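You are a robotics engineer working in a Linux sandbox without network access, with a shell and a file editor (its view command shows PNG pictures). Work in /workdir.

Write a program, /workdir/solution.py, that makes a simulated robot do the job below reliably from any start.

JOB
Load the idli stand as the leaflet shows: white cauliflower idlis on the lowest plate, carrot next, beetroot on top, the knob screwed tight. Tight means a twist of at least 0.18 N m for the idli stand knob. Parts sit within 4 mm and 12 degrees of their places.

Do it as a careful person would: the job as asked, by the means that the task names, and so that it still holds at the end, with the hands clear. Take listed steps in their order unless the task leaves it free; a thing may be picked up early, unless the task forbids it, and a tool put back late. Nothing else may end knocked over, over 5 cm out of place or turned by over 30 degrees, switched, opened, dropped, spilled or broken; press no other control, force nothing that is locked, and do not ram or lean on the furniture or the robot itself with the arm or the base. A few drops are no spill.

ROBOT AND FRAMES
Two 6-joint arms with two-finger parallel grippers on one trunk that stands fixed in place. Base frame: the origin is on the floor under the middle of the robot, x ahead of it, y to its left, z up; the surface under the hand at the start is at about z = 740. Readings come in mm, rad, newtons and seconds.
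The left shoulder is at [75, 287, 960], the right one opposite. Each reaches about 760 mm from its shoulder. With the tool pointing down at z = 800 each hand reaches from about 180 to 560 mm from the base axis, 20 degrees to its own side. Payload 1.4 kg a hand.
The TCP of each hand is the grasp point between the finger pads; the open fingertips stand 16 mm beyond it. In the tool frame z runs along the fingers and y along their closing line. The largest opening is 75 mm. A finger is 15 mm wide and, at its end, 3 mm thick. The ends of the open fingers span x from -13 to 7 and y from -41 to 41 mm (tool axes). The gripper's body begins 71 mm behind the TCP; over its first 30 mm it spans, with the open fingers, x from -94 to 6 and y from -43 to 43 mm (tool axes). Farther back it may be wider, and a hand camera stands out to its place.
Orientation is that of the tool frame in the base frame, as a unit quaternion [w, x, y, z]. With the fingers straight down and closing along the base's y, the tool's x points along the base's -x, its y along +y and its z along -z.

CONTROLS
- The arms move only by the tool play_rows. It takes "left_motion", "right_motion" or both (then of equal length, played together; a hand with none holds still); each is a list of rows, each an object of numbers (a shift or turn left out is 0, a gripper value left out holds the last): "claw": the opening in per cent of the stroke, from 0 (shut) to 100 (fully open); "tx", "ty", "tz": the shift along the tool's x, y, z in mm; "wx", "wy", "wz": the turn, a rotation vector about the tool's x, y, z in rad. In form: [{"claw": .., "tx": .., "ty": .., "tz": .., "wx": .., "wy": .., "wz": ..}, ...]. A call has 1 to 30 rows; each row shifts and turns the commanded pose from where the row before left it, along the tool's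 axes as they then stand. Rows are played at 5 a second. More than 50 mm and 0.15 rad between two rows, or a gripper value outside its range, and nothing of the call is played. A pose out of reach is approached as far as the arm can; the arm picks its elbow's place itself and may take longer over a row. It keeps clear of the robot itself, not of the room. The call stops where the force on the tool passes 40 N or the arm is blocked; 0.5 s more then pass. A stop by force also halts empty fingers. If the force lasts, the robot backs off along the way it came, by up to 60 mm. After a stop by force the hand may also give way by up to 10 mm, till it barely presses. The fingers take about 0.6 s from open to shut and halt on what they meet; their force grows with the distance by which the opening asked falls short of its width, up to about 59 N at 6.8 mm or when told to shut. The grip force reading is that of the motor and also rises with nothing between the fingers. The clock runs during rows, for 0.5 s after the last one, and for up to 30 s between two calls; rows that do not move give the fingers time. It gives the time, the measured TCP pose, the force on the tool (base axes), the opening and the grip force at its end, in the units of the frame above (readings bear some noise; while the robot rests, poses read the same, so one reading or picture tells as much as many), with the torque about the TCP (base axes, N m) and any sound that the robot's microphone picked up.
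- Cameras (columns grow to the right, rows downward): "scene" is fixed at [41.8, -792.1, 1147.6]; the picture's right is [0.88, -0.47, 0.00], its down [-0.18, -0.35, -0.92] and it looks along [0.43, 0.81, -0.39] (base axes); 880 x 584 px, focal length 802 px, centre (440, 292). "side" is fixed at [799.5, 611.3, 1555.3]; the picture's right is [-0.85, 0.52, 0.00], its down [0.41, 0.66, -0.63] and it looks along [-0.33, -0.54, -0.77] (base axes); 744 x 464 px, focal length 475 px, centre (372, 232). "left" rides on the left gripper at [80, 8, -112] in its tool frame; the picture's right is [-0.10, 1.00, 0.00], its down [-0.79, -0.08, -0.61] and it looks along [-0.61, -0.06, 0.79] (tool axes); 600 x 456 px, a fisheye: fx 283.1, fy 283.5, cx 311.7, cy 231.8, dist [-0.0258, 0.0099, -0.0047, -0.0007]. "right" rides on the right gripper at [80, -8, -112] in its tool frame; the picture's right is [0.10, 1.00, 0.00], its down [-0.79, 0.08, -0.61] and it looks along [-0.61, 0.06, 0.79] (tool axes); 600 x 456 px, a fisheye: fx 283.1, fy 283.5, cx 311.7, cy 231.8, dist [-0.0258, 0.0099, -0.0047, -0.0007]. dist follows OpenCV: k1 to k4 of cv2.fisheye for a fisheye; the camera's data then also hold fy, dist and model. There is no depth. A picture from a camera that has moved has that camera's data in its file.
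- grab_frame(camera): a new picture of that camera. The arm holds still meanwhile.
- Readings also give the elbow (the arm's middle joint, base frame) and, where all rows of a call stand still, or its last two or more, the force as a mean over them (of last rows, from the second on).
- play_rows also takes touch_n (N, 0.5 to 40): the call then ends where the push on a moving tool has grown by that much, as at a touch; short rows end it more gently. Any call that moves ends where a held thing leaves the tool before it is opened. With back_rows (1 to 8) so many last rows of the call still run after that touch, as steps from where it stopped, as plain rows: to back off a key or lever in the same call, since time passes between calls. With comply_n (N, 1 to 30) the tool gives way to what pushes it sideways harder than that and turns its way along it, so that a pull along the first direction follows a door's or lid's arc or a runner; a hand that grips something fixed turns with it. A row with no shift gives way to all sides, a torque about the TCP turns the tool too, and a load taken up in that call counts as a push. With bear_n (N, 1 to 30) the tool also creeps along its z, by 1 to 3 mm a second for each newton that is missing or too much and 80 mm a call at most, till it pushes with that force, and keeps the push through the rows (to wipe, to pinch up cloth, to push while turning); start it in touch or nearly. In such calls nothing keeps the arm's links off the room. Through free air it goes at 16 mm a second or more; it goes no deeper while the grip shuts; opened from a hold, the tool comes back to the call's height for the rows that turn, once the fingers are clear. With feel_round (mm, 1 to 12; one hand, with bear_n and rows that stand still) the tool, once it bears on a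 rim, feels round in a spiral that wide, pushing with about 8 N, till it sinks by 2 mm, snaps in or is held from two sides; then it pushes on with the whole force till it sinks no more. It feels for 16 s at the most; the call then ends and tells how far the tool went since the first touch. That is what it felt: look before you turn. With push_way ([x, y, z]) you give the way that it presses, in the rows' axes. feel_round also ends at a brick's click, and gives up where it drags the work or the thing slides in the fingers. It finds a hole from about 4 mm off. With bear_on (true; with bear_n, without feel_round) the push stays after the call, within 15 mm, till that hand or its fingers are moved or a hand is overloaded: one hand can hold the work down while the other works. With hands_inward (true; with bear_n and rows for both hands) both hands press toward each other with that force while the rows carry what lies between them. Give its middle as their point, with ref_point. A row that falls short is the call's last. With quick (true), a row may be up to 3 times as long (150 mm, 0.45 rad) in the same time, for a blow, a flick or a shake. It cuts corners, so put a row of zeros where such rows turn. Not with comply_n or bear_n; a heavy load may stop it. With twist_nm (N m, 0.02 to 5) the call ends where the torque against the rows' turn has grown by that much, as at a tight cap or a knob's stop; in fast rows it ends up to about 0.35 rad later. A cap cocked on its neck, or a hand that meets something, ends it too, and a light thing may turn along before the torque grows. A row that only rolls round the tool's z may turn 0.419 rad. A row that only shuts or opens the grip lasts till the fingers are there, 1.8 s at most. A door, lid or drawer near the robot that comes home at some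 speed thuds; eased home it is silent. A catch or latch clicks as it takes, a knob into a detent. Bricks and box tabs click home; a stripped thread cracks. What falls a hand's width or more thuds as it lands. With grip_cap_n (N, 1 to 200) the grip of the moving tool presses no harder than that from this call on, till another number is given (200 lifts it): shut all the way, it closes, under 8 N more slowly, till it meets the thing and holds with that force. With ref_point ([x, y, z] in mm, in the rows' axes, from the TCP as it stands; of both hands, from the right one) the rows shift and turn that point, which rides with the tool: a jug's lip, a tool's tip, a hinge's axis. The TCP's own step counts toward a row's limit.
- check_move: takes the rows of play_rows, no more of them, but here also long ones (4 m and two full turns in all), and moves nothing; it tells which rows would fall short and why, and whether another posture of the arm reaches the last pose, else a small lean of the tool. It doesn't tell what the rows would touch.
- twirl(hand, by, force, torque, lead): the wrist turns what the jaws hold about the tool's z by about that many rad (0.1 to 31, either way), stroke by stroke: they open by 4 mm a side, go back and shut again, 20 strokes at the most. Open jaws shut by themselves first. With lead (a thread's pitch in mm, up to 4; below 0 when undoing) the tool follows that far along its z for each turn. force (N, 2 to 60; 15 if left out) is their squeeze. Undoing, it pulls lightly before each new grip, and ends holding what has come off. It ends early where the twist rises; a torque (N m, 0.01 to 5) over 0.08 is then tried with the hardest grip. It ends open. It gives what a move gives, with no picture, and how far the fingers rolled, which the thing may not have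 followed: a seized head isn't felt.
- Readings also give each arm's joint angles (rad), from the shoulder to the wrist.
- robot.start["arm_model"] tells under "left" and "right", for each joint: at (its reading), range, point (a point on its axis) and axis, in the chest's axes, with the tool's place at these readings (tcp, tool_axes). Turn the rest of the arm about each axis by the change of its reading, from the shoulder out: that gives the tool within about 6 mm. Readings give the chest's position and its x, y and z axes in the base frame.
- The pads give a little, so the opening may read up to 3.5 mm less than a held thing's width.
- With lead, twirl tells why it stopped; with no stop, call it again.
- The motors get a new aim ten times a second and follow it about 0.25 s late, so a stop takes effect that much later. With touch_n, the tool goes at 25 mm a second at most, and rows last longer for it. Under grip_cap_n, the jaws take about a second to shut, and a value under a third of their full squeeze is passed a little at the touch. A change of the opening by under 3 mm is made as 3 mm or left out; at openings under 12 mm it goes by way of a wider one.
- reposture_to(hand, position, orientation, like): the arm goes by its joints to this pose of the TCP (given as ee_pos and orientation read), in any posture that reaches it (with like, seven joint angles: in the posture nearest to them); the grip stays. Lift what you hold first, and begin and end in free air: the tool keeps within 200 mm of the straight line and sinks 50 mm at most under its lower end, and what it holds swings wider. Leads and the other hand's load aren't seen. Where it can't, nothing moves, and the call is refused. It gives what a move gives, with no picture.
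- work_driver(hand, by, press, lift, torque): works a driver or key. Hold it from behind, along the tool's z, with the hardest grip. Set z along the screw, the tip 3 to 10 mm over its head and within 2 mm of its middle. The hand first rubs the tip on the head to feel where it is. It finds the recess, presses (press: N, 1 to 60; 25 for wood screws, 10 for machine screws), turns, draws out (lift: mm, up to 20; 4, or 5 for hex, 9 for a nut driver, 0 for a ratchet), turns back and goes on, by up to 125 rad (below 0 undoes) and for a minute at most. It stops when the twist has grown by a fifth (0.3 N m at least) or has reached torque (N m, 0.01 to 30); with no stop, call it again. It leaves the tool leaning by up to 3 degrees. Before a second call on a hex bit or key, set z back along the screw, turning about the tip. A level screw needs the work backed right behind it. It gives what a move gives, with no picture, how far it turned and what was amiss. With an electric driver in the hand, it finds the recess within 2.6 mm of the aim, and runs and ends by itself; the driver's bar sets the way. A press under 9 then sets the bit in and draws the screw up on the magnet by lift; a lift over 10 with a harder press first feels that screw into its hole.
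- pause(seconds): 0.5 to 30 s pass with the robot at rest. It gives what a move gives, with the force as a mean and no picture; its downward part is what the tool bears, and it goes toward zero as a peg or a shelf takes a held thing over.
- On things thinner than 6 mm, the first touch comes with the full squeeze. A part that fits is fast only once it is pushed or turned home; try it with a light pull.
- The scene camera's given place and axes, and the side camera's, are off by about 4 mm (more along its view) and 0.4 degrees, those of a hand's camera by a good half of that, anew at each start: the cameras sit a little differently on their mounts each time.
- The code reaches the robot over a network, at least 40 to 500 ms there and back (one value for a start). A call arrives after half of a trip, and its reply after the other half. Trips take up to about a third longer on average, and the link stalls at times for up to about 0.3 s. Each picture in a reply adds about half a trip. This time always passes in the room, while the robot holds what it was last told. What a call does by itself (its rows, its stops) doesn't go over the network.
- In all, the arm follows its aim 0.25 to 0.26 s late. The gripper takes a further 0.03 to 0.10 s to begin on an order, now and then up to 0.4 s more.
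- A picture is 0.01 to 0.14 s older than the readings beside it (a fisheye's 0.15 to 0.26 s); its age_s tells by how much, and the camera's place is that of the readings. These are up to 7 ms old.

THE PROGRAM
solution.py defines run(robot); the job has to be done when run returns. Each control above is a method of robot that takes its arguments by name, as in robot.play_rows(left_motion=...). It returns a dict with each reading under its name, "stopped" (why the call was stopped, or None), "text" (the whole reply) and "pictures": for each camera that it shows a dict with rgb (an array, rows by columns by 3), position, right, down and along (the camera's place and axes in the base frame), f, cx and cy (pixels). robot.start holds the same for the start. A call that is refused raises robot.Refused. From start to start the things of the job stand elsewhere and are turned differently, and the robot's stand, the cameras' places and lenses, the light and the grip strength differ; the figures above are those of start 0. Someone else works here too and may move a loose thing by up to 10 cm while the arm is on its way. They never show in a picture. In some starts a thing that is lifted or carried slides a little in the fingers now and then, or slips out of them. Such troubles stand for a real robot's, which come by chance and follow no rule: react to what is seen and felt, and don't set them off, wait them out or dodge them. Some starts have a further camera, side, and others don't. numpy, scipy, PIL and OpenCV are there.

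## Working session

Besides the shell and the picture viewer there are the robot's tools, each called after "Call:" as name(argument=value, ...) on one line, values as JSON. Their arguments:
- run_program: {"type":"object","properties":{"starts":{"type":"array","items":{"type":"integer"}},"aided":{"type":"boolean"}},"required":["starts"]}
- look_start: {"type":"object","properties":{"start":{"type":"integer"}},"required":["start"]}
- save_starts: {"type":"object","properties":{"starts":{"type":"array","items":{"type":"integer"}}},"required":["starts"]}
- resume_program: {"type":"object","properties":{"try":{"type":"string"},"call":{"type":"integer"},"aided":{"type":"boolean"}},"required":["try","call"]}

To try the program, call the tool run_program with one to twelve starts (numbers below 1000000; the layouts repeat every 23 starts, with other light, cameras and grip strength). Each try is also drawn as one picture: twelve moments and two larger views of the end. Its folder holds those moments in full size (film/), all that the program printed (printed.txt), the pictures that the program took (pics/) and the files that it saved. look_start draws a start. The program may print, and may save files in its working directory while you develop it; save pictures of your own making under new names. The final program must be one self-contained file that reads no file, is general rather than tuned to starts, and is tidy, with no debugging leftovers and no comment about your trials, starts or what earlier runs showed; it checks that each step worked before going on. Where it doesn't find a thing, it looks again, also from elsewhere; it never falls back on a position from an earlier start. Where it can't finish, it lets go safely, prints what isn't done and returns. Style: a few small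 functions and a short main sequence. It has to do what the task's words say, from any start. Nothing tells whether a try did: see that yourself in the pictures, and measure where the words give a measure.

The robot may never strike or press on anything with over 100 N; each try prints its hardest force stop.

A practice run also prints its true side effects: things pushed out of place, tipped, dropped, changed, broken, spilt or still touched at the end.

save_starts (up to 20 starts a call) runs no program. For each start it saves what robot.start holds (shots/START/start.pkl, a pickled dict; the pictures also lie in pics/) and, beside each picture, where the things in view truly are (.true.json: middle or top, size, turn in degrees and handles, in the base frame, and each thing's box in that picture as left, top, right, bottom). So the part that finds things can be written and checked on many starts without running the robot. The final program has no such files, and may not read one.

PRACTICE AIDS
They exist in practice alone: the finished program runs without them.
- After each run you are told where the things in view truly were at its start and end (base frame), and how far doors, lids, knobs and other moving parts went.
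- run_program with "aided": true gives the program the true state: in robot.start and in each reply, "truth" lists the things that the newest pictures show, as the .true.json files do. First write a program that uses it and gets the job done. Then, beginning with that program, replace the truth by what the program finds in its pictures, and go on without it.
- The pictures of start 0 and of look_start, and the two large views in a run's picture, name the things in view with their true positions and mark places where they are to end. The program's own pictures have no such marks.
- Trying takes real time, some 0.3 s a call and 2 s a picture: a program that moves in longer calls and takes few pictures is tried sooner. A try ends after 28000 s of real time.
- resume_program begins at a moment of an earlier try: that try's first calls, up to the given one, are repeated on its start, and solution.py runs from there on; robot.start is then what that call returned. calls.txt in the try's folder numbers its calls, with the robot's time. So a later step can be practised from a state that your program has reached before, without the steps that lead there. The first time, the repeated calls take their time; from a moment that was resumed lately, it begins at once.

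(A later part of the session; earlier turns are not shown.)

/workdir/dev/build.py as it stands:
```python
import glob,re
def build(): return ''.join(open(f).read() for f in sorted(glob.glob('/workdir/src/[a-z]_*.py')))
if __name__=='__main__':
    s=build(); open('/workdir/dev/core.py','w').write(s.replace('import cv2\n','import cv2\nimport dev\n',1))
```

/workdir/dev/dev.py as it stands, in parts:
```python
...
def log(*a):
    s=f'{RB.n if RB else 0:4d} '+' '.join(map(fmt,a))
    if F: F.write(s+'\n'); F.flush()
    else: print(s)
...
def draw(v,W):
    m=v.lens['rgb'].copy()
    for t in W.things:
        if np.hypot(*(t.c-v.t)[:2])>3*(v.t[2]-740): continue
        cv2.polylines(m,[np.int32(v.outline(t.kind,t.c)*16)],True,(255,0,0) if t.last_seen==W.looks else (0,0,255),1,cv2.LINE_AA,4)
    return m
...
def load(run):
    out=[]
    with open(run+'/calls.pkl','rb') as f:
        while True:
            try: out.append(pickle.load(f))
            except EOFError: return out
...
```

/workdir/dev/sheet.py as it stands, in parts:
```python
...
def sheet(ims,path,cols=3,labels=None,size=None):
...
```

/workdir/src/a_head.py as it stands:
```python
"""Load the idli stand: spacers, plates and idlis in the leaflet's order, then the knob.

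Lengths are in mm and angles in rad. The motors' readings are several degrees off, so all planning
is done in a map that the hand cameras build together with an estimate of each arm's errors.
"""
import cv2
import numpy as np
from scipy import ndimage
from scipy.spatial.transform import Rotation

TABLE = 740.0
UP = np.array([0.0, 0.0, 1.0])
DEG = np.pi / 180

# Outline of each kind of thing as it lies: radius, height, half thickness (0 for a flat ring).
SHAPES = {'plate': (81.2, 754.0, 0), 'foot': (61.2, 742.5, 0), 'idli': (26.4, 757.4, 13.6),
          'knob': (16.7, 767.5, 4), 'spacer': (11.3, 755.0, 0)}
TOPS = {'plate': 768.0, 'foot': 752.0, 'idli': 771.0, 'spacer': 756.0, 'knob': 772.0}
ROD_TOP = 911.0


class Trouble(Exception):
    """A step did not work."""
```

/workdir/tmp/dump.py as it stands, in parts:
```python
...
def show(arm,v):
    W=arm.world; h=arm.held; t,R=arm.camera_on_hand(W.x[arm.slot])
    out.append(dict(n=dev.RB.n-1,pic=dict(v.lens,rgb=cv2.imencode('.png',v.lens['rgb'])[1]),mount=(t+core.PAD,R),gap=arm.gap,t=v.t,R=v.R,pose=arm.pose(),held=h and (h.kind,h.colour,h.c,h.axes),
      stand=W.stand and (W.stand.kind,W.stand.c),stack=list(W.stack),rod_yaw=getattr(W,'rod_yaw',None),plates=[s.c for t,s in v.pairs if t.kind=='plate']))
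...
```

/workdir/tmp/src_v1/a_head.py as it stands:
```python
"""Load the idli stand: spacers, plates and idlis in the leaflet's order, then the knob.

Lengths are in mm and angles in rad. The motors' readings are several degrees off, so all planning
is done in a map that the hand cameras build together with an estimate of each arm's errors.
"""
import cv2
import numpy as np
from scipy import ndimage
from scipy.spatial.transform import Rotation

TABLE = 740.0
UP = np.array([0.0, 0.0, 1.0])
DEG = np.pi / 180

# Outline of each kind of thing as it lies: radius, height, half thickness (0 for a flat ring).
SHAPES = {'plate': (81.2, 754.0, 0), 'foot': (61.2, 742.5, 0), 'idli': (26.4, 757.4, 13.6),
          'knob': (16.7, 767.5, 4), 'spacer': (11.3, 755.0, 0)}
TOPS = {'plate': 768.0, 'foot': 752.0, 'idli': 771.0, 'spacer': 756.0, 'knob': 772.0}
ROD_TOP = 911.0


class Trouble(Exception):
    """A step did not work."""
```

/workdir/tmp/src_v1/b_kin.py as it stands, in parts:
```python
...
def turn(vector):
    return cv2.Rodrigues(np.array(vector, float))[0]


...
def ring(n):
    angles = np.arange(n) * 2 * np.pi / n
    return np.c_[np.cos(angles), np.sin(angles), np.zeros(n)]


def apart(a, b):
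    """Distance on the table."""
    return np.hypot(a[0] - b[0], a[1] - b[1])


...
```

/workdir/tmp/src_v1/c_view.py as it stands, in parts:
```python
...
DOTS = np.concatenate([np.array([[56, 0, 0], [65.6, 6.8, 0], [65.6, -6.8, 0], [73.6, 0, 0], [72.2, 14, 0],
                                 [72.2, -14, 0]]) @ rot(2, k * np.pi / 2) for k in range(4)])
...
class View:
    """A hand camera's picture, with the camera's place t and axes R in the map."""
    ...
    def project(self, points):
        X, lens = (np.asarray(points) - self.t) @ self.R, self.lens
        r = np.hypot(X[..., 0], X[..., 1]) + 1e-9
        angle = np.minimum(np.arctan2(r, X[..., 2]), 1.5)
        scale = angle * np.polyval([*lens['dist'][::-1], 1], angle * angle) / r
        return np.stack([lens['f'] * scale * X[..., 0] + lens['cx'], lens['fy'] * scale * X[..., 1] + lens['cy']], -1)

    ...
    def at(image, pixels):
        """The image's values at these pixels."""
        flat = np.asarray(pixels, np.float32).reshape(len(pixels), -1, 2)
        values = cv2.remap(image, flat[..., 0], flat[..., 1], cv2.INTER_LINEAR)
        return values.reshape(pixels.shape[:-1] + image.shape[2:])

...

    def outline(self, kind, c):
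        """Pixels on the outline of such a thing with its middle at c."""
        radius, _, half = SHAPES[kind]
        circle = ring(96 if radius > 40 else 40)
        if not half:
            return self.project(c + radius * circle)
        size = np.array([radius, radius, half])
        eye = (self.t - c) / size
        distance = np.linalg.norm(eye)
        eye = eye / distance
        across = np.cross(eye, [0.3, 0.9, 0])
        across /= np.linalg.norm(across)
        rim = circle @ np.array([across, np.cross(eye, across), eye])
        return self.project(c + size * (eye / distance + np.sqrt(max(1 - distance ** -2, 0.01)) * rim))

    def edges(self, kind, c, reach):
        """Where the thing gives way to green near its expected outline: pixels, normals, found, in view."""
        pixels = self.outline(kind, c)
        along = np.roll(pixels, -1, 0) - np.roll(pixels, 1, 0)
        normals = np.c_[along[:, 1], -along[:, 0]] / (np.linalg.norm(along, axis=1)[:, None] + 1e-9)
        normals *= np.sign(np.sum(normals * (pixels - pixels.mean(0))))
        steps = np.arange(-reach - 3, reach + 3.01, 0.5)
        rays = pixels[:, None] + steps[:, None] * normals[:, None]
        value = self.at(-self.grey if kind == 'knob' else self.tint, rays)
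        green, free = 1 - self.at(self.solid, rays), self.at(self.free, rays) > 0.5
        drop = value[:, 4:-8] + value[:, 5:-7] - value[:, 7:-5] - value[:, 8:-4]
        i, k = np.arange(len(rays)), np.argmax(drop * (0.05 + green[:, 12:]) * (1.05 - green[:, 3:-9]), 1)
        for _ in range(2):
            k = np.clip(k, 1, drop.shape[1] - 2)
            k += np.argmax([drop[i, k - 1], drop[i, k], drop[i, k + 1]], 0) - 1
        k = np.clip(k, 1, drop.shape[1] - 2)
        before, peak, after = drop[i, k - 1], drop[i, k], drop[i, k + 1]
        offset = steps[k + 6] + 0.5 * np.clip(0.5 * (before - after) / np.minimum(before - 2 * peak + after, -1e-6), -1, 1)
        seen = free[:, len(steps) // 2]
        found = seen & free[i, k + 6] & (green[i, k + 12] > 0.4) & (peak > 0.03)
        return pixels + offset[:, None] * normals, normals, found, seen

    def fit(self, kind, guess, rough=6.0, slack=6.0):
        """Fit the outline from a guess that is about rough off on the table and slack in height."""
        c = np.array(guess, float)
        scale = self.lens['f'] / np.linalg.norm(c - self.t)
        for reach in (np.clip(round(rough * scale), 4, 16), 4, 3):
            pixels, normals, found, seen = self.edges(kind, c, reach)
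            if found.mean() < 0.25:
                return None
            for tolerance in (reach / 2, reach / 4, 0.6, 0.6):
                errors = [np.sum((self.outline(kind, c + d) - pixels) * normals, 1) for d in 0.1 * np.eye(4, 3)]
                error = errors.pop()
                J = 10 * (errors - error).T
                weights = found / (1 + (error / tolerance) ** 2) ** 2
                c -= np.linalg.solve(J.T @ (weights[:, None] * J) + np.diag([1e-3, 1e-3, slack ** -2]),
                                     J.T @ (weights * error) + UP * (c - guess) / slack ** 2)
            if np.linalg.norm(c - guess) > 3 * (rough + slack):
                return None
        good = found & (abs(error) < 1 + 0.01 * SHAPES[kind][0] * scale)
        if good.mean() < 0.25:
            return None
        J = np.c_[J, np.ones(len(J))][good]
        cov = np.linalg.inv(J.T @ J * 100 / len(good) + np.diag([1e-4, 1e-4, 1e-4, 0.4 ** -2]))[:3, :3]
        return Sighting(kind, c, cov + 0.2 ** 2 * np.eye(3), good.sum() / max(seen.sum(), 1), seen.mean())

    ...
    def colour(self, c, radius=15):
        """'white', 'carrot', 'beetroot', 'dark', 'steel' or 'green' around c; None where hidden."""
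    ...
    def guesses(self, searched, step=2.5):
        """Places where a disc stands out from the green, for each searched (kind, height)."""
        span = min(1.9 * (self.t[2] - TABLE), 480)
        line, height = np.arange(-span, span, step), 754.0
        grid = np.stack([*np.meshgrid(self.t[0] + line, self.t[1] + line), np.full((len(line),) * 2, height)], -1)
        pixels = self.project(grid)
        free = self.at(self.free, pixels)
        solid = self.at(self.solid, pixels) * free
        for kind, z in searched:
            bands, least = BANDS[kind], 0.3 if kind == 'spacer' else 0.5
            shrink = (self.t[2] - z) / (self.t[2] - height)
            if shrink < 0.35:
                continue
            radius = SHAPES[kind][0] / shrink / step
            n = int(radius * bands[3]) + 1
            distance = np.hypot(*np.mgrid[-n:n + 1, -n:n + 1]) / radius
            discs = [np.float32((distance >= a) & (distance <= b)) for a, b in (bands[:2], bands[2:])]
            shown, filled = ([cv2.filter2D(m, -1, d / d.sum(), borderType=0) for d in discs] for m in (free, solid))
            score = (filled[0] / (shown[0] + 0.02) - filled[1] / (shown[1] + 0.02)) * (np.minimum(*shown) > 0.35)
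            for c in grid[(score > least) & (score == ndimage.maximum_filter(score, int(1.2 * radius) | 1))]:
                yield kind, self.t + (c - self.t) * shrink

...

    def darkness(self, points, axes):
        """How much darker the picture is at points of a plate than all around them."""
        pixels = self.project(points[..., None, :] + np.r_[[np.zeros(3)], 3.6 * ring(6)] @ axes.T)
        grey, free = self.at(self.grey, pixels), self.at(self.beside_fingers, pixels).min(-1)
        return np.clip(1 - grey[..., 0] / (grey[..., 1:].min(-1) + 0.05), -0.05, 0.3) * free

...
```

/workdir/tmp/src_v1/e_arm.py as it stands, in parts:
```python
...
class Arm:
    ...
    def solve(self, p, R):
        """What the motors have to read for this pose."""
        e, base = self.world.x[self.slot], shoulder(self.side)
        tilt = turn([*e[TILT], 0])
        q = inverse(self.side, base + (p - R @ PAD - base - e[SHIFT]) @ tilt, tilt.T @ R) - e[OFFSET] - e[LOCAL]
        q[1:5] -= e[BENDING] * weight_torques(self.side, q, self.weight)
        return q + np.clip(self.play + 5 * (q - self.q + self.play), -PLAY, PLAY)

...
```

```bash
cd /workdir && python3 - <<'E'
s=open('src/c_view.py').read()
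s=s.replace('''    def outline(self, kind, c):
        """Pixels on the outline of such a thing with its middle at c."""
        radius, _, half = SHAPES[kind]
        circle = ring(96 if radius > 40 else 40)
        if not half:
            return self.project(c + radius * circle)
''','''    def outline(self, kind, c):
        """Points on the outline that such a thing has with its middle at c."""
        radius, _, half = SHAPES[kind]
        circle = ring(96 if radius > 40 else 40)
        if not half:
            return c + radius * circle
''')
s=s.replace('''        return self.project(c + size * (eye / distance + np.sqrt(max(1 - distance ** -2, 0.01)) * rim))
''','''        return c + size * (eye / distance + np.sqrt(max(1 - distance ** -2, 0.01)) * rim)

    @staticmethod
    def normals(pixels):
        """The outward directions of a closed line of pixels."""
        along = np.roll(pixels, -1, 0) - np.roll(pixels, 1, 0)
        normals = np.c_[along[:, 1], -along[:, 0]] / (np.linalg.norm(along, axis=1)[:, None] + 1e-9)
        return normals * np.sign(np.sum(normals * (pixels - pixels.mean(0))))
''')
s=s.replace('''        pixels = self.outline(kind, c)
        along = np.roll(pixels, -1, 0) - np.roll(pixels, 1, 0)
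        normals = np.c_[along[:, 1], -along[:, 0]] / (np.linalg.norm(along, axis=1)[:, None] + 1e-9)
        normals *= np.sign(np.sum(normals * (pixels - pixels.mean(0))))
        steps = np.arange(-reach - 3, reach + 3.01, 0.5)
''','''        pixels = self.project(self.outline(kind, c))
        normals, steps = self.normals(pixels), np.arange(-reach - 3, reach + 3.01, 0.5)
''')
s=s.replace("errors = [np.sum((self.outline(kind, c + d) - pixels) * normals, 1) for d in 0.1 * np.eye(4, 3)]",
"errors = [np.sum((self.project(self.outline(kind, c + d)) - pixels) * normals, 1) for d in 0.1 * np.eye(4, 3)]")
s=s[:s.index("    def darkness(")]+'''    def locate(self, kind, colour, c, axes, spans):
        """Where a small thing's outline lies on the best edges, whatever is behind it, and how good they are.

        It is sought from c along the axes, as far as the spans go."""
        red, green, blue = cv2.split(np.log(self.rgb + 12))
        image = {'white': 4 * (green - blue), 'carrot': red - blue, 'beetroot': red - green}.get(colour, -green)
        for share in (1, 0.2):
            points, shifts = self.outline(kind, c), grid(share * np.array(spans), (13, 13, 7)) @ axes.T
            normals, pixels = 1.3 * self.normals(self.project(points)), self.project(points + shifts[:, None])
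            drop = self.at(image, pixels - normals) - self.at(image, pixels + normals)
            free = self.at(self.beside_fingers, pixels)
            score = (free * np.tanh((abs(drop) if kind == 'spacer' else drop) / 0.25)).sum(1) / (free.sum(1) + 4)
            c = c + shifts[score.argmax()]
        return c, score.max()

    def steam_holes(self):
        """The middles of the small dark spots in the picture."""
        around = cv2.morphologyEx(self.grey, cv2.MORPH_CLOSE, cv2.getStructuringElement(cv2.MORPH_ELLIPSE, (13, 13)))
        depth = cv2.GaussianBlur(1 - self.grey / (around + 0.05), (0, 0), 1.2) * self.beside_fingers
        labels, count = ndimage.label((depth > 0.17) & (depth > 0.6 * cv2.dilate(depth, np.ones((7, 7), np.uint8))))
        small = [i + 1 for i, box in enumerate(ndimage.find_objects(labels)) if max(labels[box].shape) < 13]
        return np.reshape(ndimage.center_of_mass(depth, labels, small), (-1, 2))[:, ::-1]

    def plate_pose(self, c, axes, guesses, spread):
        """A plate's place and axes from its steam holes, or None.

        The guesses are shifts and turns from c and axes; spread tells how far the best one may be off."""
        def holes(x):
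            turns = Rotation.from_rotvec(x[..., 3:]).as_matrix() @ axes
            return self.project(c + x[..., None, :3] + DOTS @ turns.swapaxes(-1, -2))
        spots = cKDTree(np.r_[self.steam_holes(), [[-99, -99]]])
        x = start = guesses[np.minimum(spots.query(holes(guesses), distance_upper_bound=6)[0], 6).sum(1).argmin()]
        for tolerance in (3, 2, 1.5, 1, 1):
            pixels = holes(x + np.r_[np.diag(spread) / 100, [np.zeros(6)]])
            errors, nearest = spots.query(pixels[-1])
            weights = np.repeat(1 / (1 + (errors / tolerance) ** 2) ** 2, 2)
            J = 100 * (pixels[:-1] - pixels[-1]).reshape(6, -1)
            pull = J @ (weights * (spots.data[nearest] - pixels[-1]).ravel()) + 0.2 * (start - x) / spread
            x = x + spread * np.linalg.solve(J * weights @ J.T + 0.2 * np.eye(6), pull)
        dev.log('   holes', (errors < 1.2).sum(), np.median(errors[errors < 3]), x[:3], x[3:] / DEG)  #dev
        return (c + x[:3], turn(x[3:]) @ axes) if (errors < 1.2).sum() >= 10 else None

    def plate_yaw(self, c):
        """How a level plate is turned; None where its steam holes do not show."""
        pose = self.plate_pose(c, np.eye(3), grid([1.5, 1.5, 0, 0, 0, np.pi / 4], (3, 3, 1, 1, 1, 61)),
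                               np.array([2, 2, 2, 0.01, 0.01, 0.03]))
        return pose and np.arctan2(pose[1][1, 0], pose[1][0, 0])


'''
open('src/c_view.py','w').write(s)
s=open('src/a_head.py').read()
s=s.replace("from scipy.spatial.transform","from scipy.spatial import cKDTree\nfrom scipy.spatial.transform")
open('src/a_head.py','w').write(s)
s=open('src/b_kin.py').read()
s=s.replace('''def apart(a, b):''','''def grid(spans, counts):
    """All points of an even grid around zero."""
    lines = [np.linspace(-span, span, n) for span, n in zip(spans, counts)]
    return np.stack(np.meshgrid(*lines), -1).reshape(-1, len(lines))


def apart(a, b):''')
open('src/b_kin.py','w').write(s)
s=open('src/c_view.py').read()
s=s.replace("        grid = np.stack([*np.meshgrid(self.t[0] + line","        cells = np.stack([*np.meshgrid(self.t[0] + line").replace("pixels = self.project(grid)","pixels = self.project(cells)").replace("for c in grid[(score","for c in cells[(score")
open('src/c_view.py','w').write(s)
s=open('dev/dev.py').read()
s=s.replace("np.int32(v.outline(t.kind,t.c)*16)","np.int32(v.project(v.outline(t.kind,t.c))*16)")
open('dev/dev.py','w').write(s)
E
python3 dev/build.py; cat > tmp/t_held.py <<'E'
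import os; os.environ['OMP_NUM_THREADS']=os.environ['OPENBLAS_NUM_THREADS']='1'
import sys,pickle,time; sys.path.insert(0,'/workdir/dev')
import dev; from core import *; from sheet import sheet
D=pickle.load(open('tmp/views0.pkl','rb'))
def view(d):
    v=View(dict(d['pic'],rgb=cv2.imdecode(d['pic']['rgb'],1)),d['mount'],d['gap'],None); v.t,v.R=d['t'],d['R']; return v
if __name__=='__main__':
  for d in D:
    if not d['held']: continue
    k,col,c,ax=d['held']; p,R=d['pose']; t0=time.time()
    if k!=sys.argv[1]: continue
    v=view(d)
    if k=='plate':
        A=R@ax; y=R[:,1]; x=np.cross(y,UP)
        g=grid([8,8,.25,.28],(9,7,11,15)); G=np.c_[g[:,:1]*x+g[:,1:2]*UP,g[:,2:3]*y+g[:,3:]*UP]
        r=v.plate_pose(p+R@c,A,G,np.array([3,3,3,.05,.05,.05])); print(d['n'],c,r and (r[0]-p)@R,round(time.time()-t0,2))
    else:
        y=R[:,1]; u,s=v.locate(k,col if k=='idli' else None,p+R@c,np.c_[np.cross(y,UP),y,UP],(8,3,6)); print(d['n'],col,c,(u-p-R@c)@np.c_[np.cross(y,UP),y,UP],'%.2f'%s,round(time.time()-t0,2))
E
for k in plate spacer knob idli; do echo $k; python3 tmp/t_held.py $k; done
```

```text
plate
   0    holes 18 0.34 [ 0.1 -0.6 -0.3] [ 0.1  0.2 -0.1]
166 [-3.9 -0.   8.7] [-3.4 -0.   9.2] 0.1
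   0    holes 18 0.35 [-0.4 -0.5 -0.5] [ 0.1  0.1 -0.1]
168 [-3.9 -0.   8.7] [-3.5  0.1  9.4] 0.08
   0    holes 18 0.30 [-0.2 -0.5 -0.3] [ 0.   0.2 -0.1]
171 [-3.9 -0.   8.7] [-3.6  0.   9.2] 0.08
   0    holes 18 0.27 [-0.2 -0.5 -0.3] [ 0.   0.2 -0.1]
175 [-3.9 -0.   8.7] [-3.6 -0.   9.2] 0.09
   0    holes 18 0.28 [-0.3 -0.4 -0.3] [ 0.1  0.2 -0.1]
177 [-3.9 -0.   8.7] [-3.6  0.   9.2] 0.08
   0    holes 18 0.24 [-0.3 -0.4 -0.3] [ 0.1  0.2 -0.1]
179 [-3.9 -0.   8.7] [-3.6  0.1  9.2] 0.08
   0    holes 12 0.31 [ 0.1 -0.  -2.8] [ 4.6 -0.6  0.8]
290 [-3.5  0.   8.9] [-4.5  0.  11.5] 0.08
   0    holes 13 0.31 [-0.1  0.   1.8] [-0.4  0.2  0.7]
292 [-3.5  0.   8.9] [-3.  -0.1  7.1] 0.08
   0    holes 13 0.32 [-0.2 -0.   2. ] [-0.3  0.2  0.7]
294 [-3.5  0.   8.9] [-3. -0.  7.] 0.08
   0    holes 13 0.29 [-0.2 -0.1  1.9] [-0.   0.1  0.7]
299 [-3.5  0.   8.9] [-3.   0.   7.1] 0.08
   0    holes 13 0.32 [-0.2 -0.   2. ] [-0.3  0.3  0.6]
301 [-3.5  0.   8.9] [-3.   0.   6.9] 0.08
   0    holes 13 0.33 [-0.2 -0.1  2. ] [-0.2  0.2  0.6]
303 [-3.5  0.   8.9] [-3.  0.  7.] 0.08
   0    holes 18 0.28 [-0.3  0.   0.4] [ 0.  -0.1 -0.5]
420 [-4.3  0.   7.4] [-4.2  0.3  7.1] 0.08
   0    holes 18 0.31 [-0.3  0.1  0.3] [-0.   0.  -0.4]
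422 [-4.3  0.   7.4] [-4.2  0.3  7.1] 0.08
   0    holes 18 0.32 [-0.3  0.2  0.3] [-0.1 -0.  -0.4]
427 [-4.3  0.   7.4] [-4.2  0.3  7.1] 0.08
   0    holes 18 0.31 [-0.3  0.2  0.3] [-0.1 -0.1 -0.4]
429 [-4.3  0.   7.4] [-4.2  0.4  7.1] 0.08
   0    holes 18 0.34 [-0.3  0.1  0.3] [ 0.  -0.2 -0.3]
431 [-4.3  0.   7.4] [-4.2  0.3  7.1] 0.08
   0    holes 18 0.32 [-0.3  0.1  0.3] [ 0.  -0.2 -0.3]
433 [-4.3  0.   7.4] [-4.2  0.3  7.2] 0.08
spacer
48 dark [ 0.3  0.  -4.3] [ 5.1  0.6 -7.2] 0.84 0.03
76 dark [ 0.7  0.  -3. ] [ 4.5 -0.6 -7.2] 0.84 0.03
120 white [-0.1  0.  -4.8] [ 3.5  0.6 -7.2] 0.78 0.02
135 white [ 2.5  0.  -4.2] [1.1 0.1 1.2] 0.62 0.02
138 white [ 2.5  0.  -4.2] [ 1.6  0.3 -3.2] 0.76 0.02
144 white [ 2.5  0.  -4.2] [ 1.3 -0.2 -0.4] 0.75 0.02
146 white [ 2.5  0.  -4.2] [ 1.3 -0.1 -1.6] 0.75 0.02
148 white [ 2.5  0.  -4.2] [-0.3 -0.   2.8] 0.77 0.02
150 white [ 2.5  0.  -4.2] [ 5.6  2.1 -5.2] 0.48 0.02
265 dark [ 1.6  0.  -3.7] [-4.   1.   7.2] 0.48 0.02
267 dark [ 1.6  0.  -3.7] [-2.7  0.5  3.2] 0.56 0.02
269 dark [ 1.6  0.  -3.7] [-2.7  0.7  2.8] 0.52 0.02
272 dark [ 1.6  0.  -3.7] [-2.4  0.5  2.8] 0.55 0.02
274 dark [ 1.6  0.  -3.7] [ 2.9 -2.6 -7.2] 0.53 0.02
276 dark [ 1.6  0.  -3.7] [ 4.5 -2.6 -7.2] 0.45 0.02
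388 dark [ 1.  -0.  -4.9] [-2.4  0.1 -0.8] 0.61 0.02
390 dark [ 1.  -0.  -4.9] [-2.7  0.8  0.8] 0.51 0.02
393 dark [ 1.  -0.  -4.9] [-4.   0.8 -7.2] 0.48 0.02
396 dark [ 1.  -0.  -4.9] [-4.3  1.3 -5.6] 0.45 0.03
398 dark [ 1.  -0.  -4.9] [ 1.9  2.5 -6.8] 0.50 0.02
400 dark [ 1.  -0.  -4.9] [ 1.1 -0.1  7.2] 0.58 0.02
514 dark [ 1.4 -0.  -4. ] [-2.4  1.1  6.8] 0.61 0.02
516 dark [ 1.4 -0.  -4. ] [-1.3  0.8 -7.2] 0.64 0.02
521 dark [ 1.4 -0.  -4. ] [ 5.3  1.9 -7.2] 0.51 0.02
525 dark [ 1.4 -0.  -4. ] [-1.3  1.   6.4] 0.64 0.02
527 dark [ 1.4 -0.  -4. ] [5.3 2.  4.8] 0.54 0.02
529 dark [ 1.4 -0.  -4. ] [ 6.9  0.8 -5.2] 0.56 0.02
knob
62 dark [ 0.1  0.  -4.5] [-6.4  0.9  7.2] 0.82 0.03
544 dark [-0.7 -0.  -4.1] [-6.1  1.   7.2] 0.80 0.03
546 dark [-0.7 -0.  -4.1] [-5.9  1.6  7.2] 0.64 0.02
548 dark [-0.7 -0.  -4.1] [-6.1  1.5  7.2] 0.63 0.02
551 dark [-0.7 -0.  -4.1] [-6.4  0.1  7.2] 0.62 0.02
553 dark [-0.7 -0.  -4.1] [-6.4  0.1  7.2] 0.66 0.02
555 dark [-0.7 -0.  -4.1] [-6.4  0.1  7.2] 0.66 0.02
idli
192 white [-1.1 -0.  -1. ] [-8.3  0.6 -6.4] 0.24 0.03
194 white [-1.1 -0.  -1. ] [ 1.9  1.1 -5.2] 0.24 0.03
197 white [-1.1 -0.  -1. ] [-2.4  0.3  2.8] 0.48 0.02
212 white [ 0.2  0.  -0.1] [-6.7 -0.3  7.2] 0.23 0.02
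214 white [ 0.2  0.  -0.1] [ 0.5  0.2 -0.4] 0.50 0.02
216 white [ 0.2  0.  -0.1] [-3.7  0.9  2.8] 0.46 0.02
227 white [ 0.7  0.  -0. ] [-2.4  0.1  4.8] 0.26 0.02
229 white [ 0.7  0.  -0. ] [ 3.7  0.9 -2.8] 0.35 0.02
233 white [ 0.7  0.  -0. ] [-2.7 -0.4 -6.4] 0.45 0.02
246 white [ 0.8 -0.   2.5] [-5.6 -1.5  7.2] 0.28 0.02
249 white [ 0.8 -0.   2.5] [-2.1 -0.1  7.2] 0.22 0.02
251 white [ 0.8 -0.   2.5] [-2.7  1.1  3.6] 0.51 0.02
316 carrot [-2.4 -0.  -1.2] [-0.5  0.6  1.2] 0.83 0.02
318 carrot [-2.4 -0.  -1.2] [-0.3  0.6  1.2] 0.84 0.02
321 carrot [-2.4 -0.  -1.2] [-1.6  0.5  2.4] 0.84 0.02
335 carrot [-2.3  0.   2.7] [-0.8  0.4  1.2] 0.77 0.02
337 carrot [-2.3  0.   2.7] [ 0.3  0.1 -0.4] 0.81 0.02
339 carrot [-2.3  0.   2.7] [-2.4  0.3  2.8] 0.79 0.02
352 carrot [ 0.2 -0.  -0. ] [-0.3 -0.2  1.2] 0.76 0.02
354 carrot [ 0.2 -0.  -0. ] [ 1.1  0.3 -1.2] 0.86 0.02
356 carrot [ 0.2 -0.  -0. ] [-1.9  0.5  2. ] 0.79 0.02
367 carrot [ 0.4 -0.   0.3] [-1.1  0.5  0.4] 0.75 0.02
369 carrot [ 0.4 -0.   0.3] [-0.5  0.4 -0.4] 0.85 0.02
371 carrot [ 0.4 -0.   0.3] [-1.9  0.4  0.8] 0.85 0.02
447 beetroot [-1.  0.  3.] [-0.3  0.2 -1.2] 0.87 0.02
449 beetroot [-1.  0.  3.] [ 0.5  0.3 -2.4] 0.81 0.02
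452 beetroot [-1.  0.  3.] [-2.4 -0.2  0.8] 0.79 0.02
463 beetroot [-0.   0.   0.2] [ 3.2  0.6 -2.4] 0.87 0.02
465 beetroot [-0.   0.   0.2] [ 3.2  0.3 -2.4] 0.86 0.02
468 beetroot [-0.   0.   0.2] [0.8 0.2 0.4] 0.75 0.02
481 beetroot [ 1.6 -0.   1.7] [ 2.4  0.5 -2.8] 0.87 0.02
483 beetroot [ 1.6 -0.   1.7] [ 2.4  0.3 -2.4] 0.84 0.03
485 beetroot [ 1.6 -0.   1.7] [-0.3  0.2  0.4] 0.72 0.02
496 beetroot [-2.3  0.   0.9] [ 0.8  0.1 -2.4] 0.86 0.02
498 beetroot [-2.3  0.   0.9] [ 0.3  0.7 -1.2] 0.62 0.02
500 beetroot [-2.3  0.   0.9] [-2.1  0.2  0.8] 0.76 0.02
```

```bash
cd /workdir && cat > tmp/t_crop.py <<'E'
import sys; sys.path.insert(0,'/workdir/tmp')
from t_held import *
ims=[];lab=[]
for d in D:
    if d['n'] not in (48,135,138,144,265,267,388,390,514,516,544,546,192,194,214,246,249,337): continue
    k,col,c,ax=d['held']; p,R=d['pose']; v=view(d); c=p+R@c
    u=v.project(c); h=40 if k!='idli' else 65; x0,y0=int(u[0]-h),int(u[1]-h); m=cv2.resize(v.lens['rgb'][y0:y0+2*h,x0:x0+2*h],(300,300),interpolation=cv2.INTER_CUBIC)
    for q in v.project(v.outline(k,c)): cv2.circle(m,tuple(np.int32(((q-[x0,y0]+.5)*150/h-.5)*16)),12,(255,0,0),-1,cv2.LINE_AA,4)
    ims.append(m); lab.append(d['n'])
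sheet(ims,'/workdir/tmp/a.png',6,lab)
E
python3 tmp/t_crop.py
```

```text
(no output)
```

View /workdir/tmp/a.png

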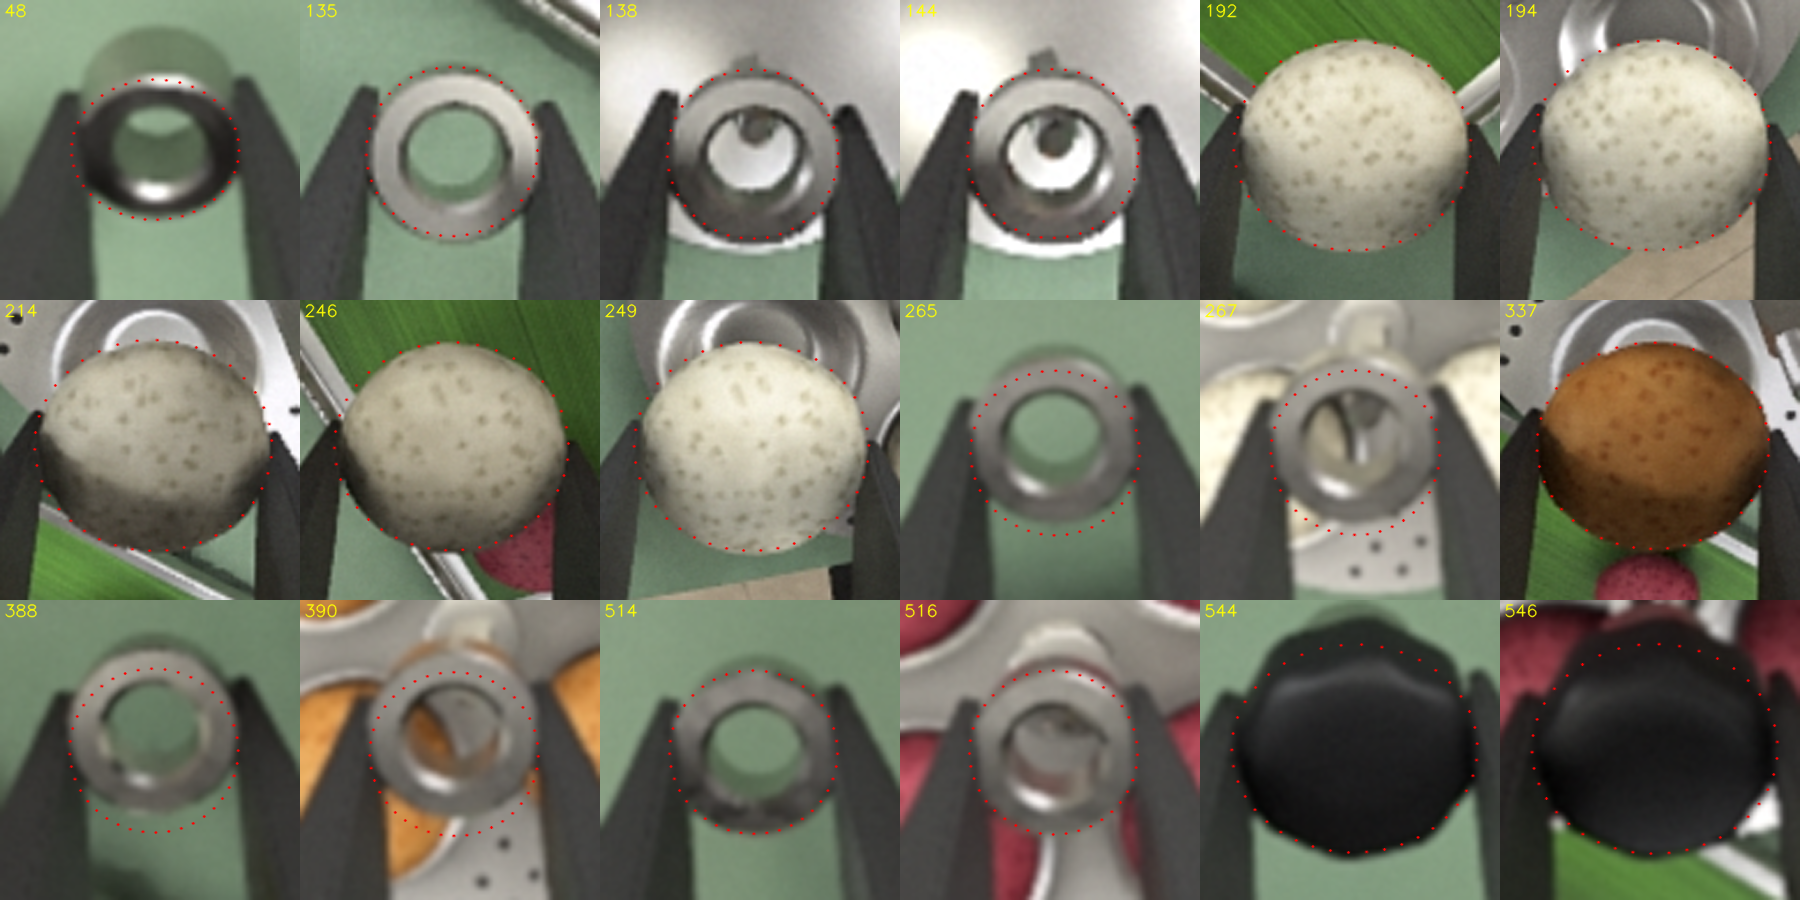

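```bash
cd /workdir && python3 - <<'E'
s=open('src/c_view.py').read()
a=s.index("    def locate("); b=s.index("    def steam_holes(")
s=s[:a]+'''    def locate(self, rims, span):
        """The level shift that puts these closed lines on the best edges, whatever is behind, and how good those are."""
        image = (np.log(self.rgb + 20) @ [[0, 0, 1.5], [1, 3, -1.5], [0, -3, 0]]).astype(np.float32)
        points, shift = np.concatenate(rims), np.zeros(3)
        normals = 1.2 * np.concatenate([self.normals(self.project(rim)) for rim in rims])
        for reach in (span, 0.7):
            shifts = shift + grid([reach, reach, 0], (25, 25, 1))
            pixels = self.project(points + shifts[:, None])
            step = np.linalg.norm(self.at(image, pixels - normals) - self.at(image, pixels + normals), axis=-1)
            free = self.at(self.beside_fingers, pixels)
            score = (free * np.tanh(step / 0.25)).sum(1) / (free.sum(1) + 4)
            shift = shifts[score.argmax()]
        return shift, score.max()

'''+s[b:]
s=s.replace("x = start = guesses[","x = guesses[").replace("+ 0.2 * (start - x) / spread","- 0.2 * x / spread").replace("for tolerance in (3, 2, 1.5, 1, 1):","for tolerance in (3, 3, 2, 2, 1.5, 1, 1):")
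s=s.replace("spread tells how far the best one may be off","spread tells how large these usually are")
s=s.replace("np.array([2, 2, 2, 0.01, 0.01, 0.03]))","np.array([2, 2, 2, 0.01, 0.01, 1]))")
open('src/c_view.py','w').write(s)
s=open('tmp/t_held.py').read()
s=s.replace("y=R[:,1]; u,s=v.locate(k,col if k=='idli' else None,p+R@c,np.c_[np.cross(y,UP),y,UP],(8,3,6)); print(d['n'],col,c,(u-p-R@c)@np.c_","y=R[:,1]; u,s=v.locate([p+R@c+r*ring(40) for r in (11.1,6.9)],7); print(d['n'],col,c,u@np.c_")
open('tmp/t_held.py','w').write(s)
E
python3 dev/build.py; python3 tmp/t_held.py plate | grep -A1 "holes 1[0-5]" | head -8;  python3 tmp/t_held.py spacer; cat > tmp/t_cup.py <<'E'
import sys; sys.path.insert(0,'/workdir/tmp')
from t_held import *
ims=[];lab=[]; prev=None
for d in D:
    if d['plates'] and not d['held'] and d['n'] in (159,162,283,286,407,410,183,307,437,533): v=view(d); c=min(d['plates'],key=lambda c:apart(c,d['pose'][0])); print(d['n'],'yaw',(v.plate_yaw(c) or np.nan)/DEG%90)
    if prev and prev['held'] and prev['held'][0]=='idli' and not d['held']:
        v=view(d); c=d['stand'][1]+[*d['stack'][-1][:2],4]
        u,s=v.locate([v.outline('idli',c)],7); print(d['n'],u,'%.2f'%s,v.colour(c+8*UP),v.plate_yaw(d['stand'][1])/DEG%90)
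        q=v.project(c); h=60; x0,y0=int(q[0]-h),int(q[1]-h); m=cv2.resize(v.lens['rgb'][y0:y0+2*h,x0:x0+2*h],(300,300),interpolation=cv2.INTER_CUBIC)
        for q in v.project(v.outline('idli',c+u)): cv2.circle(m,tuple(np.int32(((q-[x0,y0]+.5)*150/h-.5)*16)),12,(0,0,255),-1,cv2.LINE_AA,4)
        ims.append(m); lab.append(d['n'])
    prev=d
sheet(ims,'/workdir/tmp/a.png',6,lab)
E
python3 tmp/t_cup.py
```

```text
   0    holes 13 0.35 [-0.2 -0.1  1.3] [-0.2 -0.3  0.7]
290 [-3.5  0.   8.9] [-3.1 -0.2  7.7] 0.08
   0    holes 13 0.30 [-0.1  0.   1.7] [-0.3  0.2  0.7]
292 [-3.5  0.   8.9] [-3.  -0.1  7.2] 0.08
   0    holes 13 0.31 [-0.2 -0.   1.9] [-0.3  0.2  0.7]
294 [-3.5  0.   8.9] [-3. -0.  7.] 0.08
   0    holes 13 0.31 [-0.2 -0.1  1.9] [-0.2  0.2  0.7]
299 [-3.5  0.   8.9] [-3.  0.  7.] 0.08
48 dark [ 0.3  0.  -4.3] [0.4 0.7 0. ] 0.89 0.04
76 dark [ 0.7  0.  -3. ] [-0.   0.2  0. ] 0.90 0.03
120 white [-0.1  0.  -4.8] [-0.9 -0.   0. ] 0.88 0.03
135 white [ 2.5  0.  -4.2] [0.2 0.2 0. ] 0.80 0.03
138 white [ 2.5  0.  -4.2] [ 0.8 -0.4  0. ] 0.75 0.03
144 white [ 2.5  0.  -4.2] [ 0.8 -0.4  0. ] 0.75 0.03
146 white [ 2.5  0.  -4.2] [ 0.8 -0.4  0. ] 0.76 0.03
148 white [ 2.5  0.  -4.2] [ 1.2 -0.4  0. ] 0.76 0.02
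150 white [ 2.5  0.  -4.2] [0.  0.1 0. ] 0.56 0.03
265 dark [ 1.6  0.  -3.7] [-2.4 -0.   0. ] 0.75 0.03
267 dark [ 1.6  0.  -3.7] [-2.   0.7  0. ] 0.59 0.03
269 dark [ 1.6  0.  -3.7] [-1.5 -1.1  0. ] 0.60 0.03
272 dark [ 1.6  0.  -3.7] [-1.2 -0.8  0. ] 0.61 0.03
274 dark [ 1.6  0.  -3.7] [-1.5  0.1  0. ] 0.62 0.03
276 dark [ 1.6  0.  -3.7] [-1.9  0.   0. ] 0.59 0.03
388 dark [ 1.  -0.  -4.9] [-3.2 -0.2  0. ] 0.71 0.03
390 dark [ 1.  -0.  -4.9] [-3.1  0.9  0. ] 0.72 0.03
393 dark [ 1.  -0.  -4.9] [-3.  1.  0.] 0.66 0.03
396 dark [ 1.  -0.  -4.9] [-3.4  0.   0. ] 0.73 0.03
398 dark [ 1.  -0.  -4.9] [-3.3  0.1  0. ] 0.69 0.03
400 dark [ 1.  -0.  -4.9] [-3.4  0.1  0. ] 0.69 0.03
514 dark [ 1.4 -0.  -4. ] [-0.2 -0.1  0. ] 0.81 0.03
516 dark [ 1.4 -0.  -4. ] [-0.1  1.2  0. ] 0.62 0.03
521 dark [ 1.4 -0.  -4. ] [-0.6  0.   0. ] 0.63 0.03
525 dark [ 1.4 -0.  -4. ] [ 0.2 -0.9  0. ] 0.68 0.02
527 dark [ 1.4 -0.  -4. ] [1.  0.3 0. ] 0.68 0.02
529 dark [ 1.4 -0.  -4. ] [1.  0.4 0. ] 0.67 0.03
   0    holes 13 0.31 [ 1.6 -0.2  0.7] [ 0.1  0.3 -1. ]
159 yaw 89.03969293172337
   0    holes 22 0.24 [-1.3 -0.7  0.4] [ 0.   0.2 -1. ]
162 yaw 88.98664257763487
   0    holes 24 0.23 [ 1.3  1.7 -0.3] [ -0.    0.  -37.2]
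183 yaw 52.84609794666736
   0    holes 24 0.29 [-0.1 -0.5  1. ] [  0.2   0.1 -37.1]
201 [-0.1 -0.8  0. ] 0.81 white 52.85341708505898
   0    holes 18 0.31 [-0.2 -0.2  0.9] [  0.5   0.1 -37.1]
220 [-0.2  0.6  0. ] 0.66 white 52.87256515858807
   0    holes 24 0.26 [-0.1  0.1  1. ] [  0.1   0.2 -37.1]
237 [ 3.  -2.7  0. ] 0.68 white 52.88827701412494
   0    holes 24 0.26 [0.4 0.3 1.4] [  0.   -0.2 -37.2]
255 [-0.4  0.6  0. ] 0.79 white 52.81587022135051
   0    holes 12 0.21 [-0.4  2.2  1.6] [-0.1  0.1 34.2]
283 yaw 34.217122427642245
   0    holes 12 0.31 [ 1.  -0.5  1.7] [ 0.1 -0.2 34.1]
286 yaw 34.14964604660702
   0    holes 12 0.27 [0.2 0.8 0.2] [  0.   -0.  -36.9]
307 yaw 53.11318000245053
   0    holes 24 0.24 [ 0.3 -0.3  1. ] [  0.3  -0.1 -36.9]
325 [ 0.2 -1.   0. ] 0.91 carrot 53.11466022664523
   0    holes 20 0.30 [-0.7 -0.2  1.1] [  1.   -0.4 -36.7]
343 [-0.6  0.6  0. ] 0.91 carrot 53.270636501744384
   0    holes 23 0.30 [-0.2  0.4  1.6] [  0.2   0.  -36.8]
360 [1.  0.5 0. ] 0.91 carrot 53.155072931964234
   0    holes 24 0.26 [0.3 0.1 1.2] [  0.1  -0.1 -36.9]
375 [0.2 0.  0. ] 0.91 carrot 53.11795958008678
   0    holes 24 0.25 [-0.7 -0.5  0.6] [ -0.    0.  -15.2]
407 yaw 74.8136380338712
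   0    holes 24 0.21 [ 0.7 -0.5  0.4] [ -0.   -0.  -15.2]
410 yaw 74.83642080318229
   0    holes 24 0.30 [0.5 0.4 0.5] [ -0.1   0.2 -38.1]
437 yaw 51.87515172801112
   0    holes 16 0.24 [-0.9 -0.2  0.4] [  0.1  -0.  -38.2]
456 [-2.6  0.2  0. ] 0.91 beetroot 51.826496022059466
   0    holes 18 0.31 [-0.4 -0.2  1.3] [  0.4  -0.1 -38.1]
472 [-0.2 -0.1  0. ] 0.90 beetroot 51.87638583158495
   0    holes 24 0.29 [-0.1  0.2  1. ] [  0.    0.1 -38.3]
489 [ 1.2 -1.2  0. ] 0.90 beetroot 51.69547605748635
   0    holes 15 0.24 [-0.6  0.2  0.7] [  0.    0.  -38.2]
504 [-1.1  0.4  0. ] 0.90 beetroot 51.80311889787875
   0    holes 24 0.29 [ 0.6 -0.1  0.6] [ -0.1   0.1 -38. ]
533 yaw 51.996228600651406
```

View /workdir/tmp/a.png

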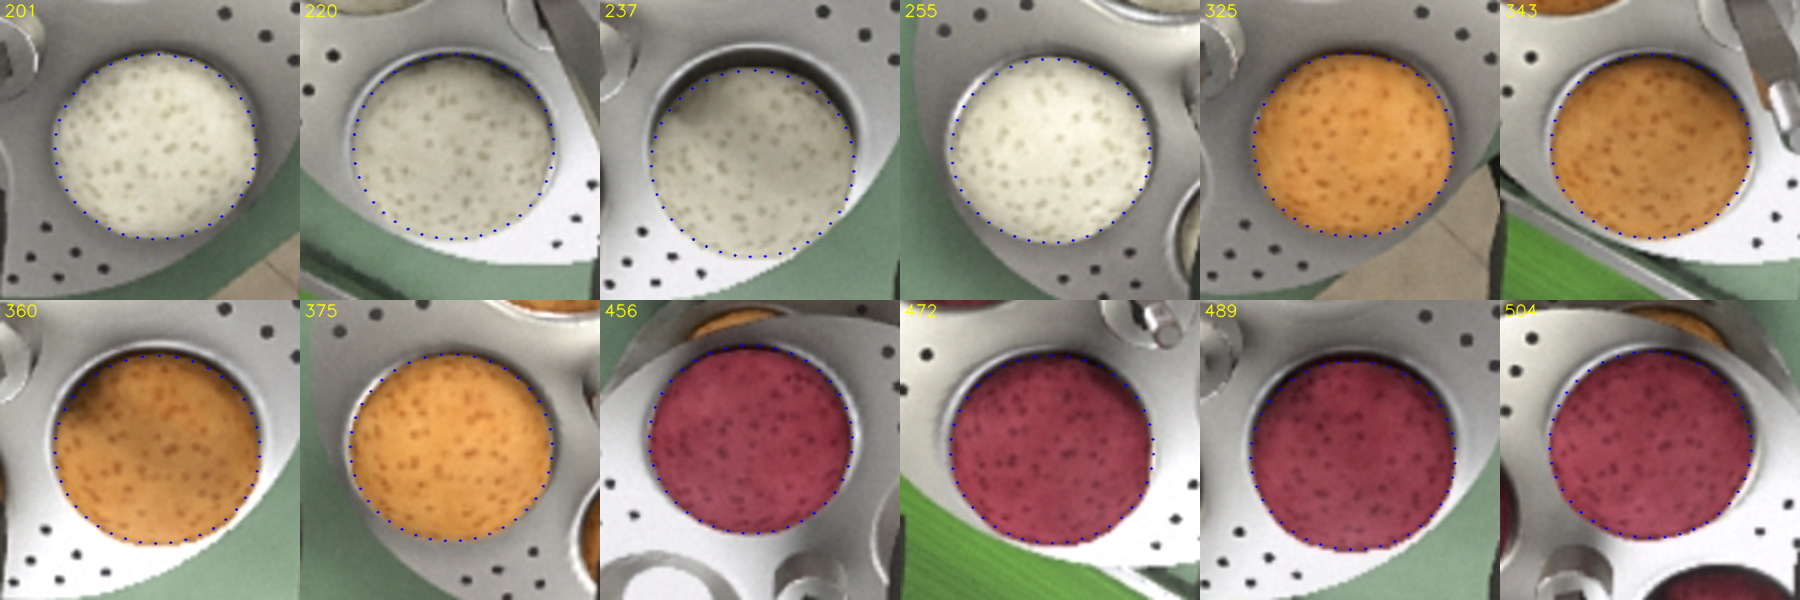

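```bash
cd /workdir && python3 - <<'E'
s=open('src/h_job.py').read()
s=s.replace("    dev.log(' pull', lower(","    arm.weight = 0.0\n    dev.log(' pull', lower(")
open('src/h_job.py','w').write(s)
E
python3 dev/build.py dev && python3 - <<'E'
import sys,builtins,dis,types; sys.path.insert(0,'/workdir/dev')
import core
def walk(c):
    for i in dis.get_instructions(c):
        if i.opname=='LOAD_GLOBAL' and not hasattr(core,i.argval) and not hasattr(builtins,i.argval): print('undefined',c.co_name,i.argval)
    for k in c.co_consts:
        if isinstance(k,types.CodeType): walk(k)
walk(compile(open('/workdir/dev/core.py').read(),'c','exec'))
E
```

```text
(no output)
```

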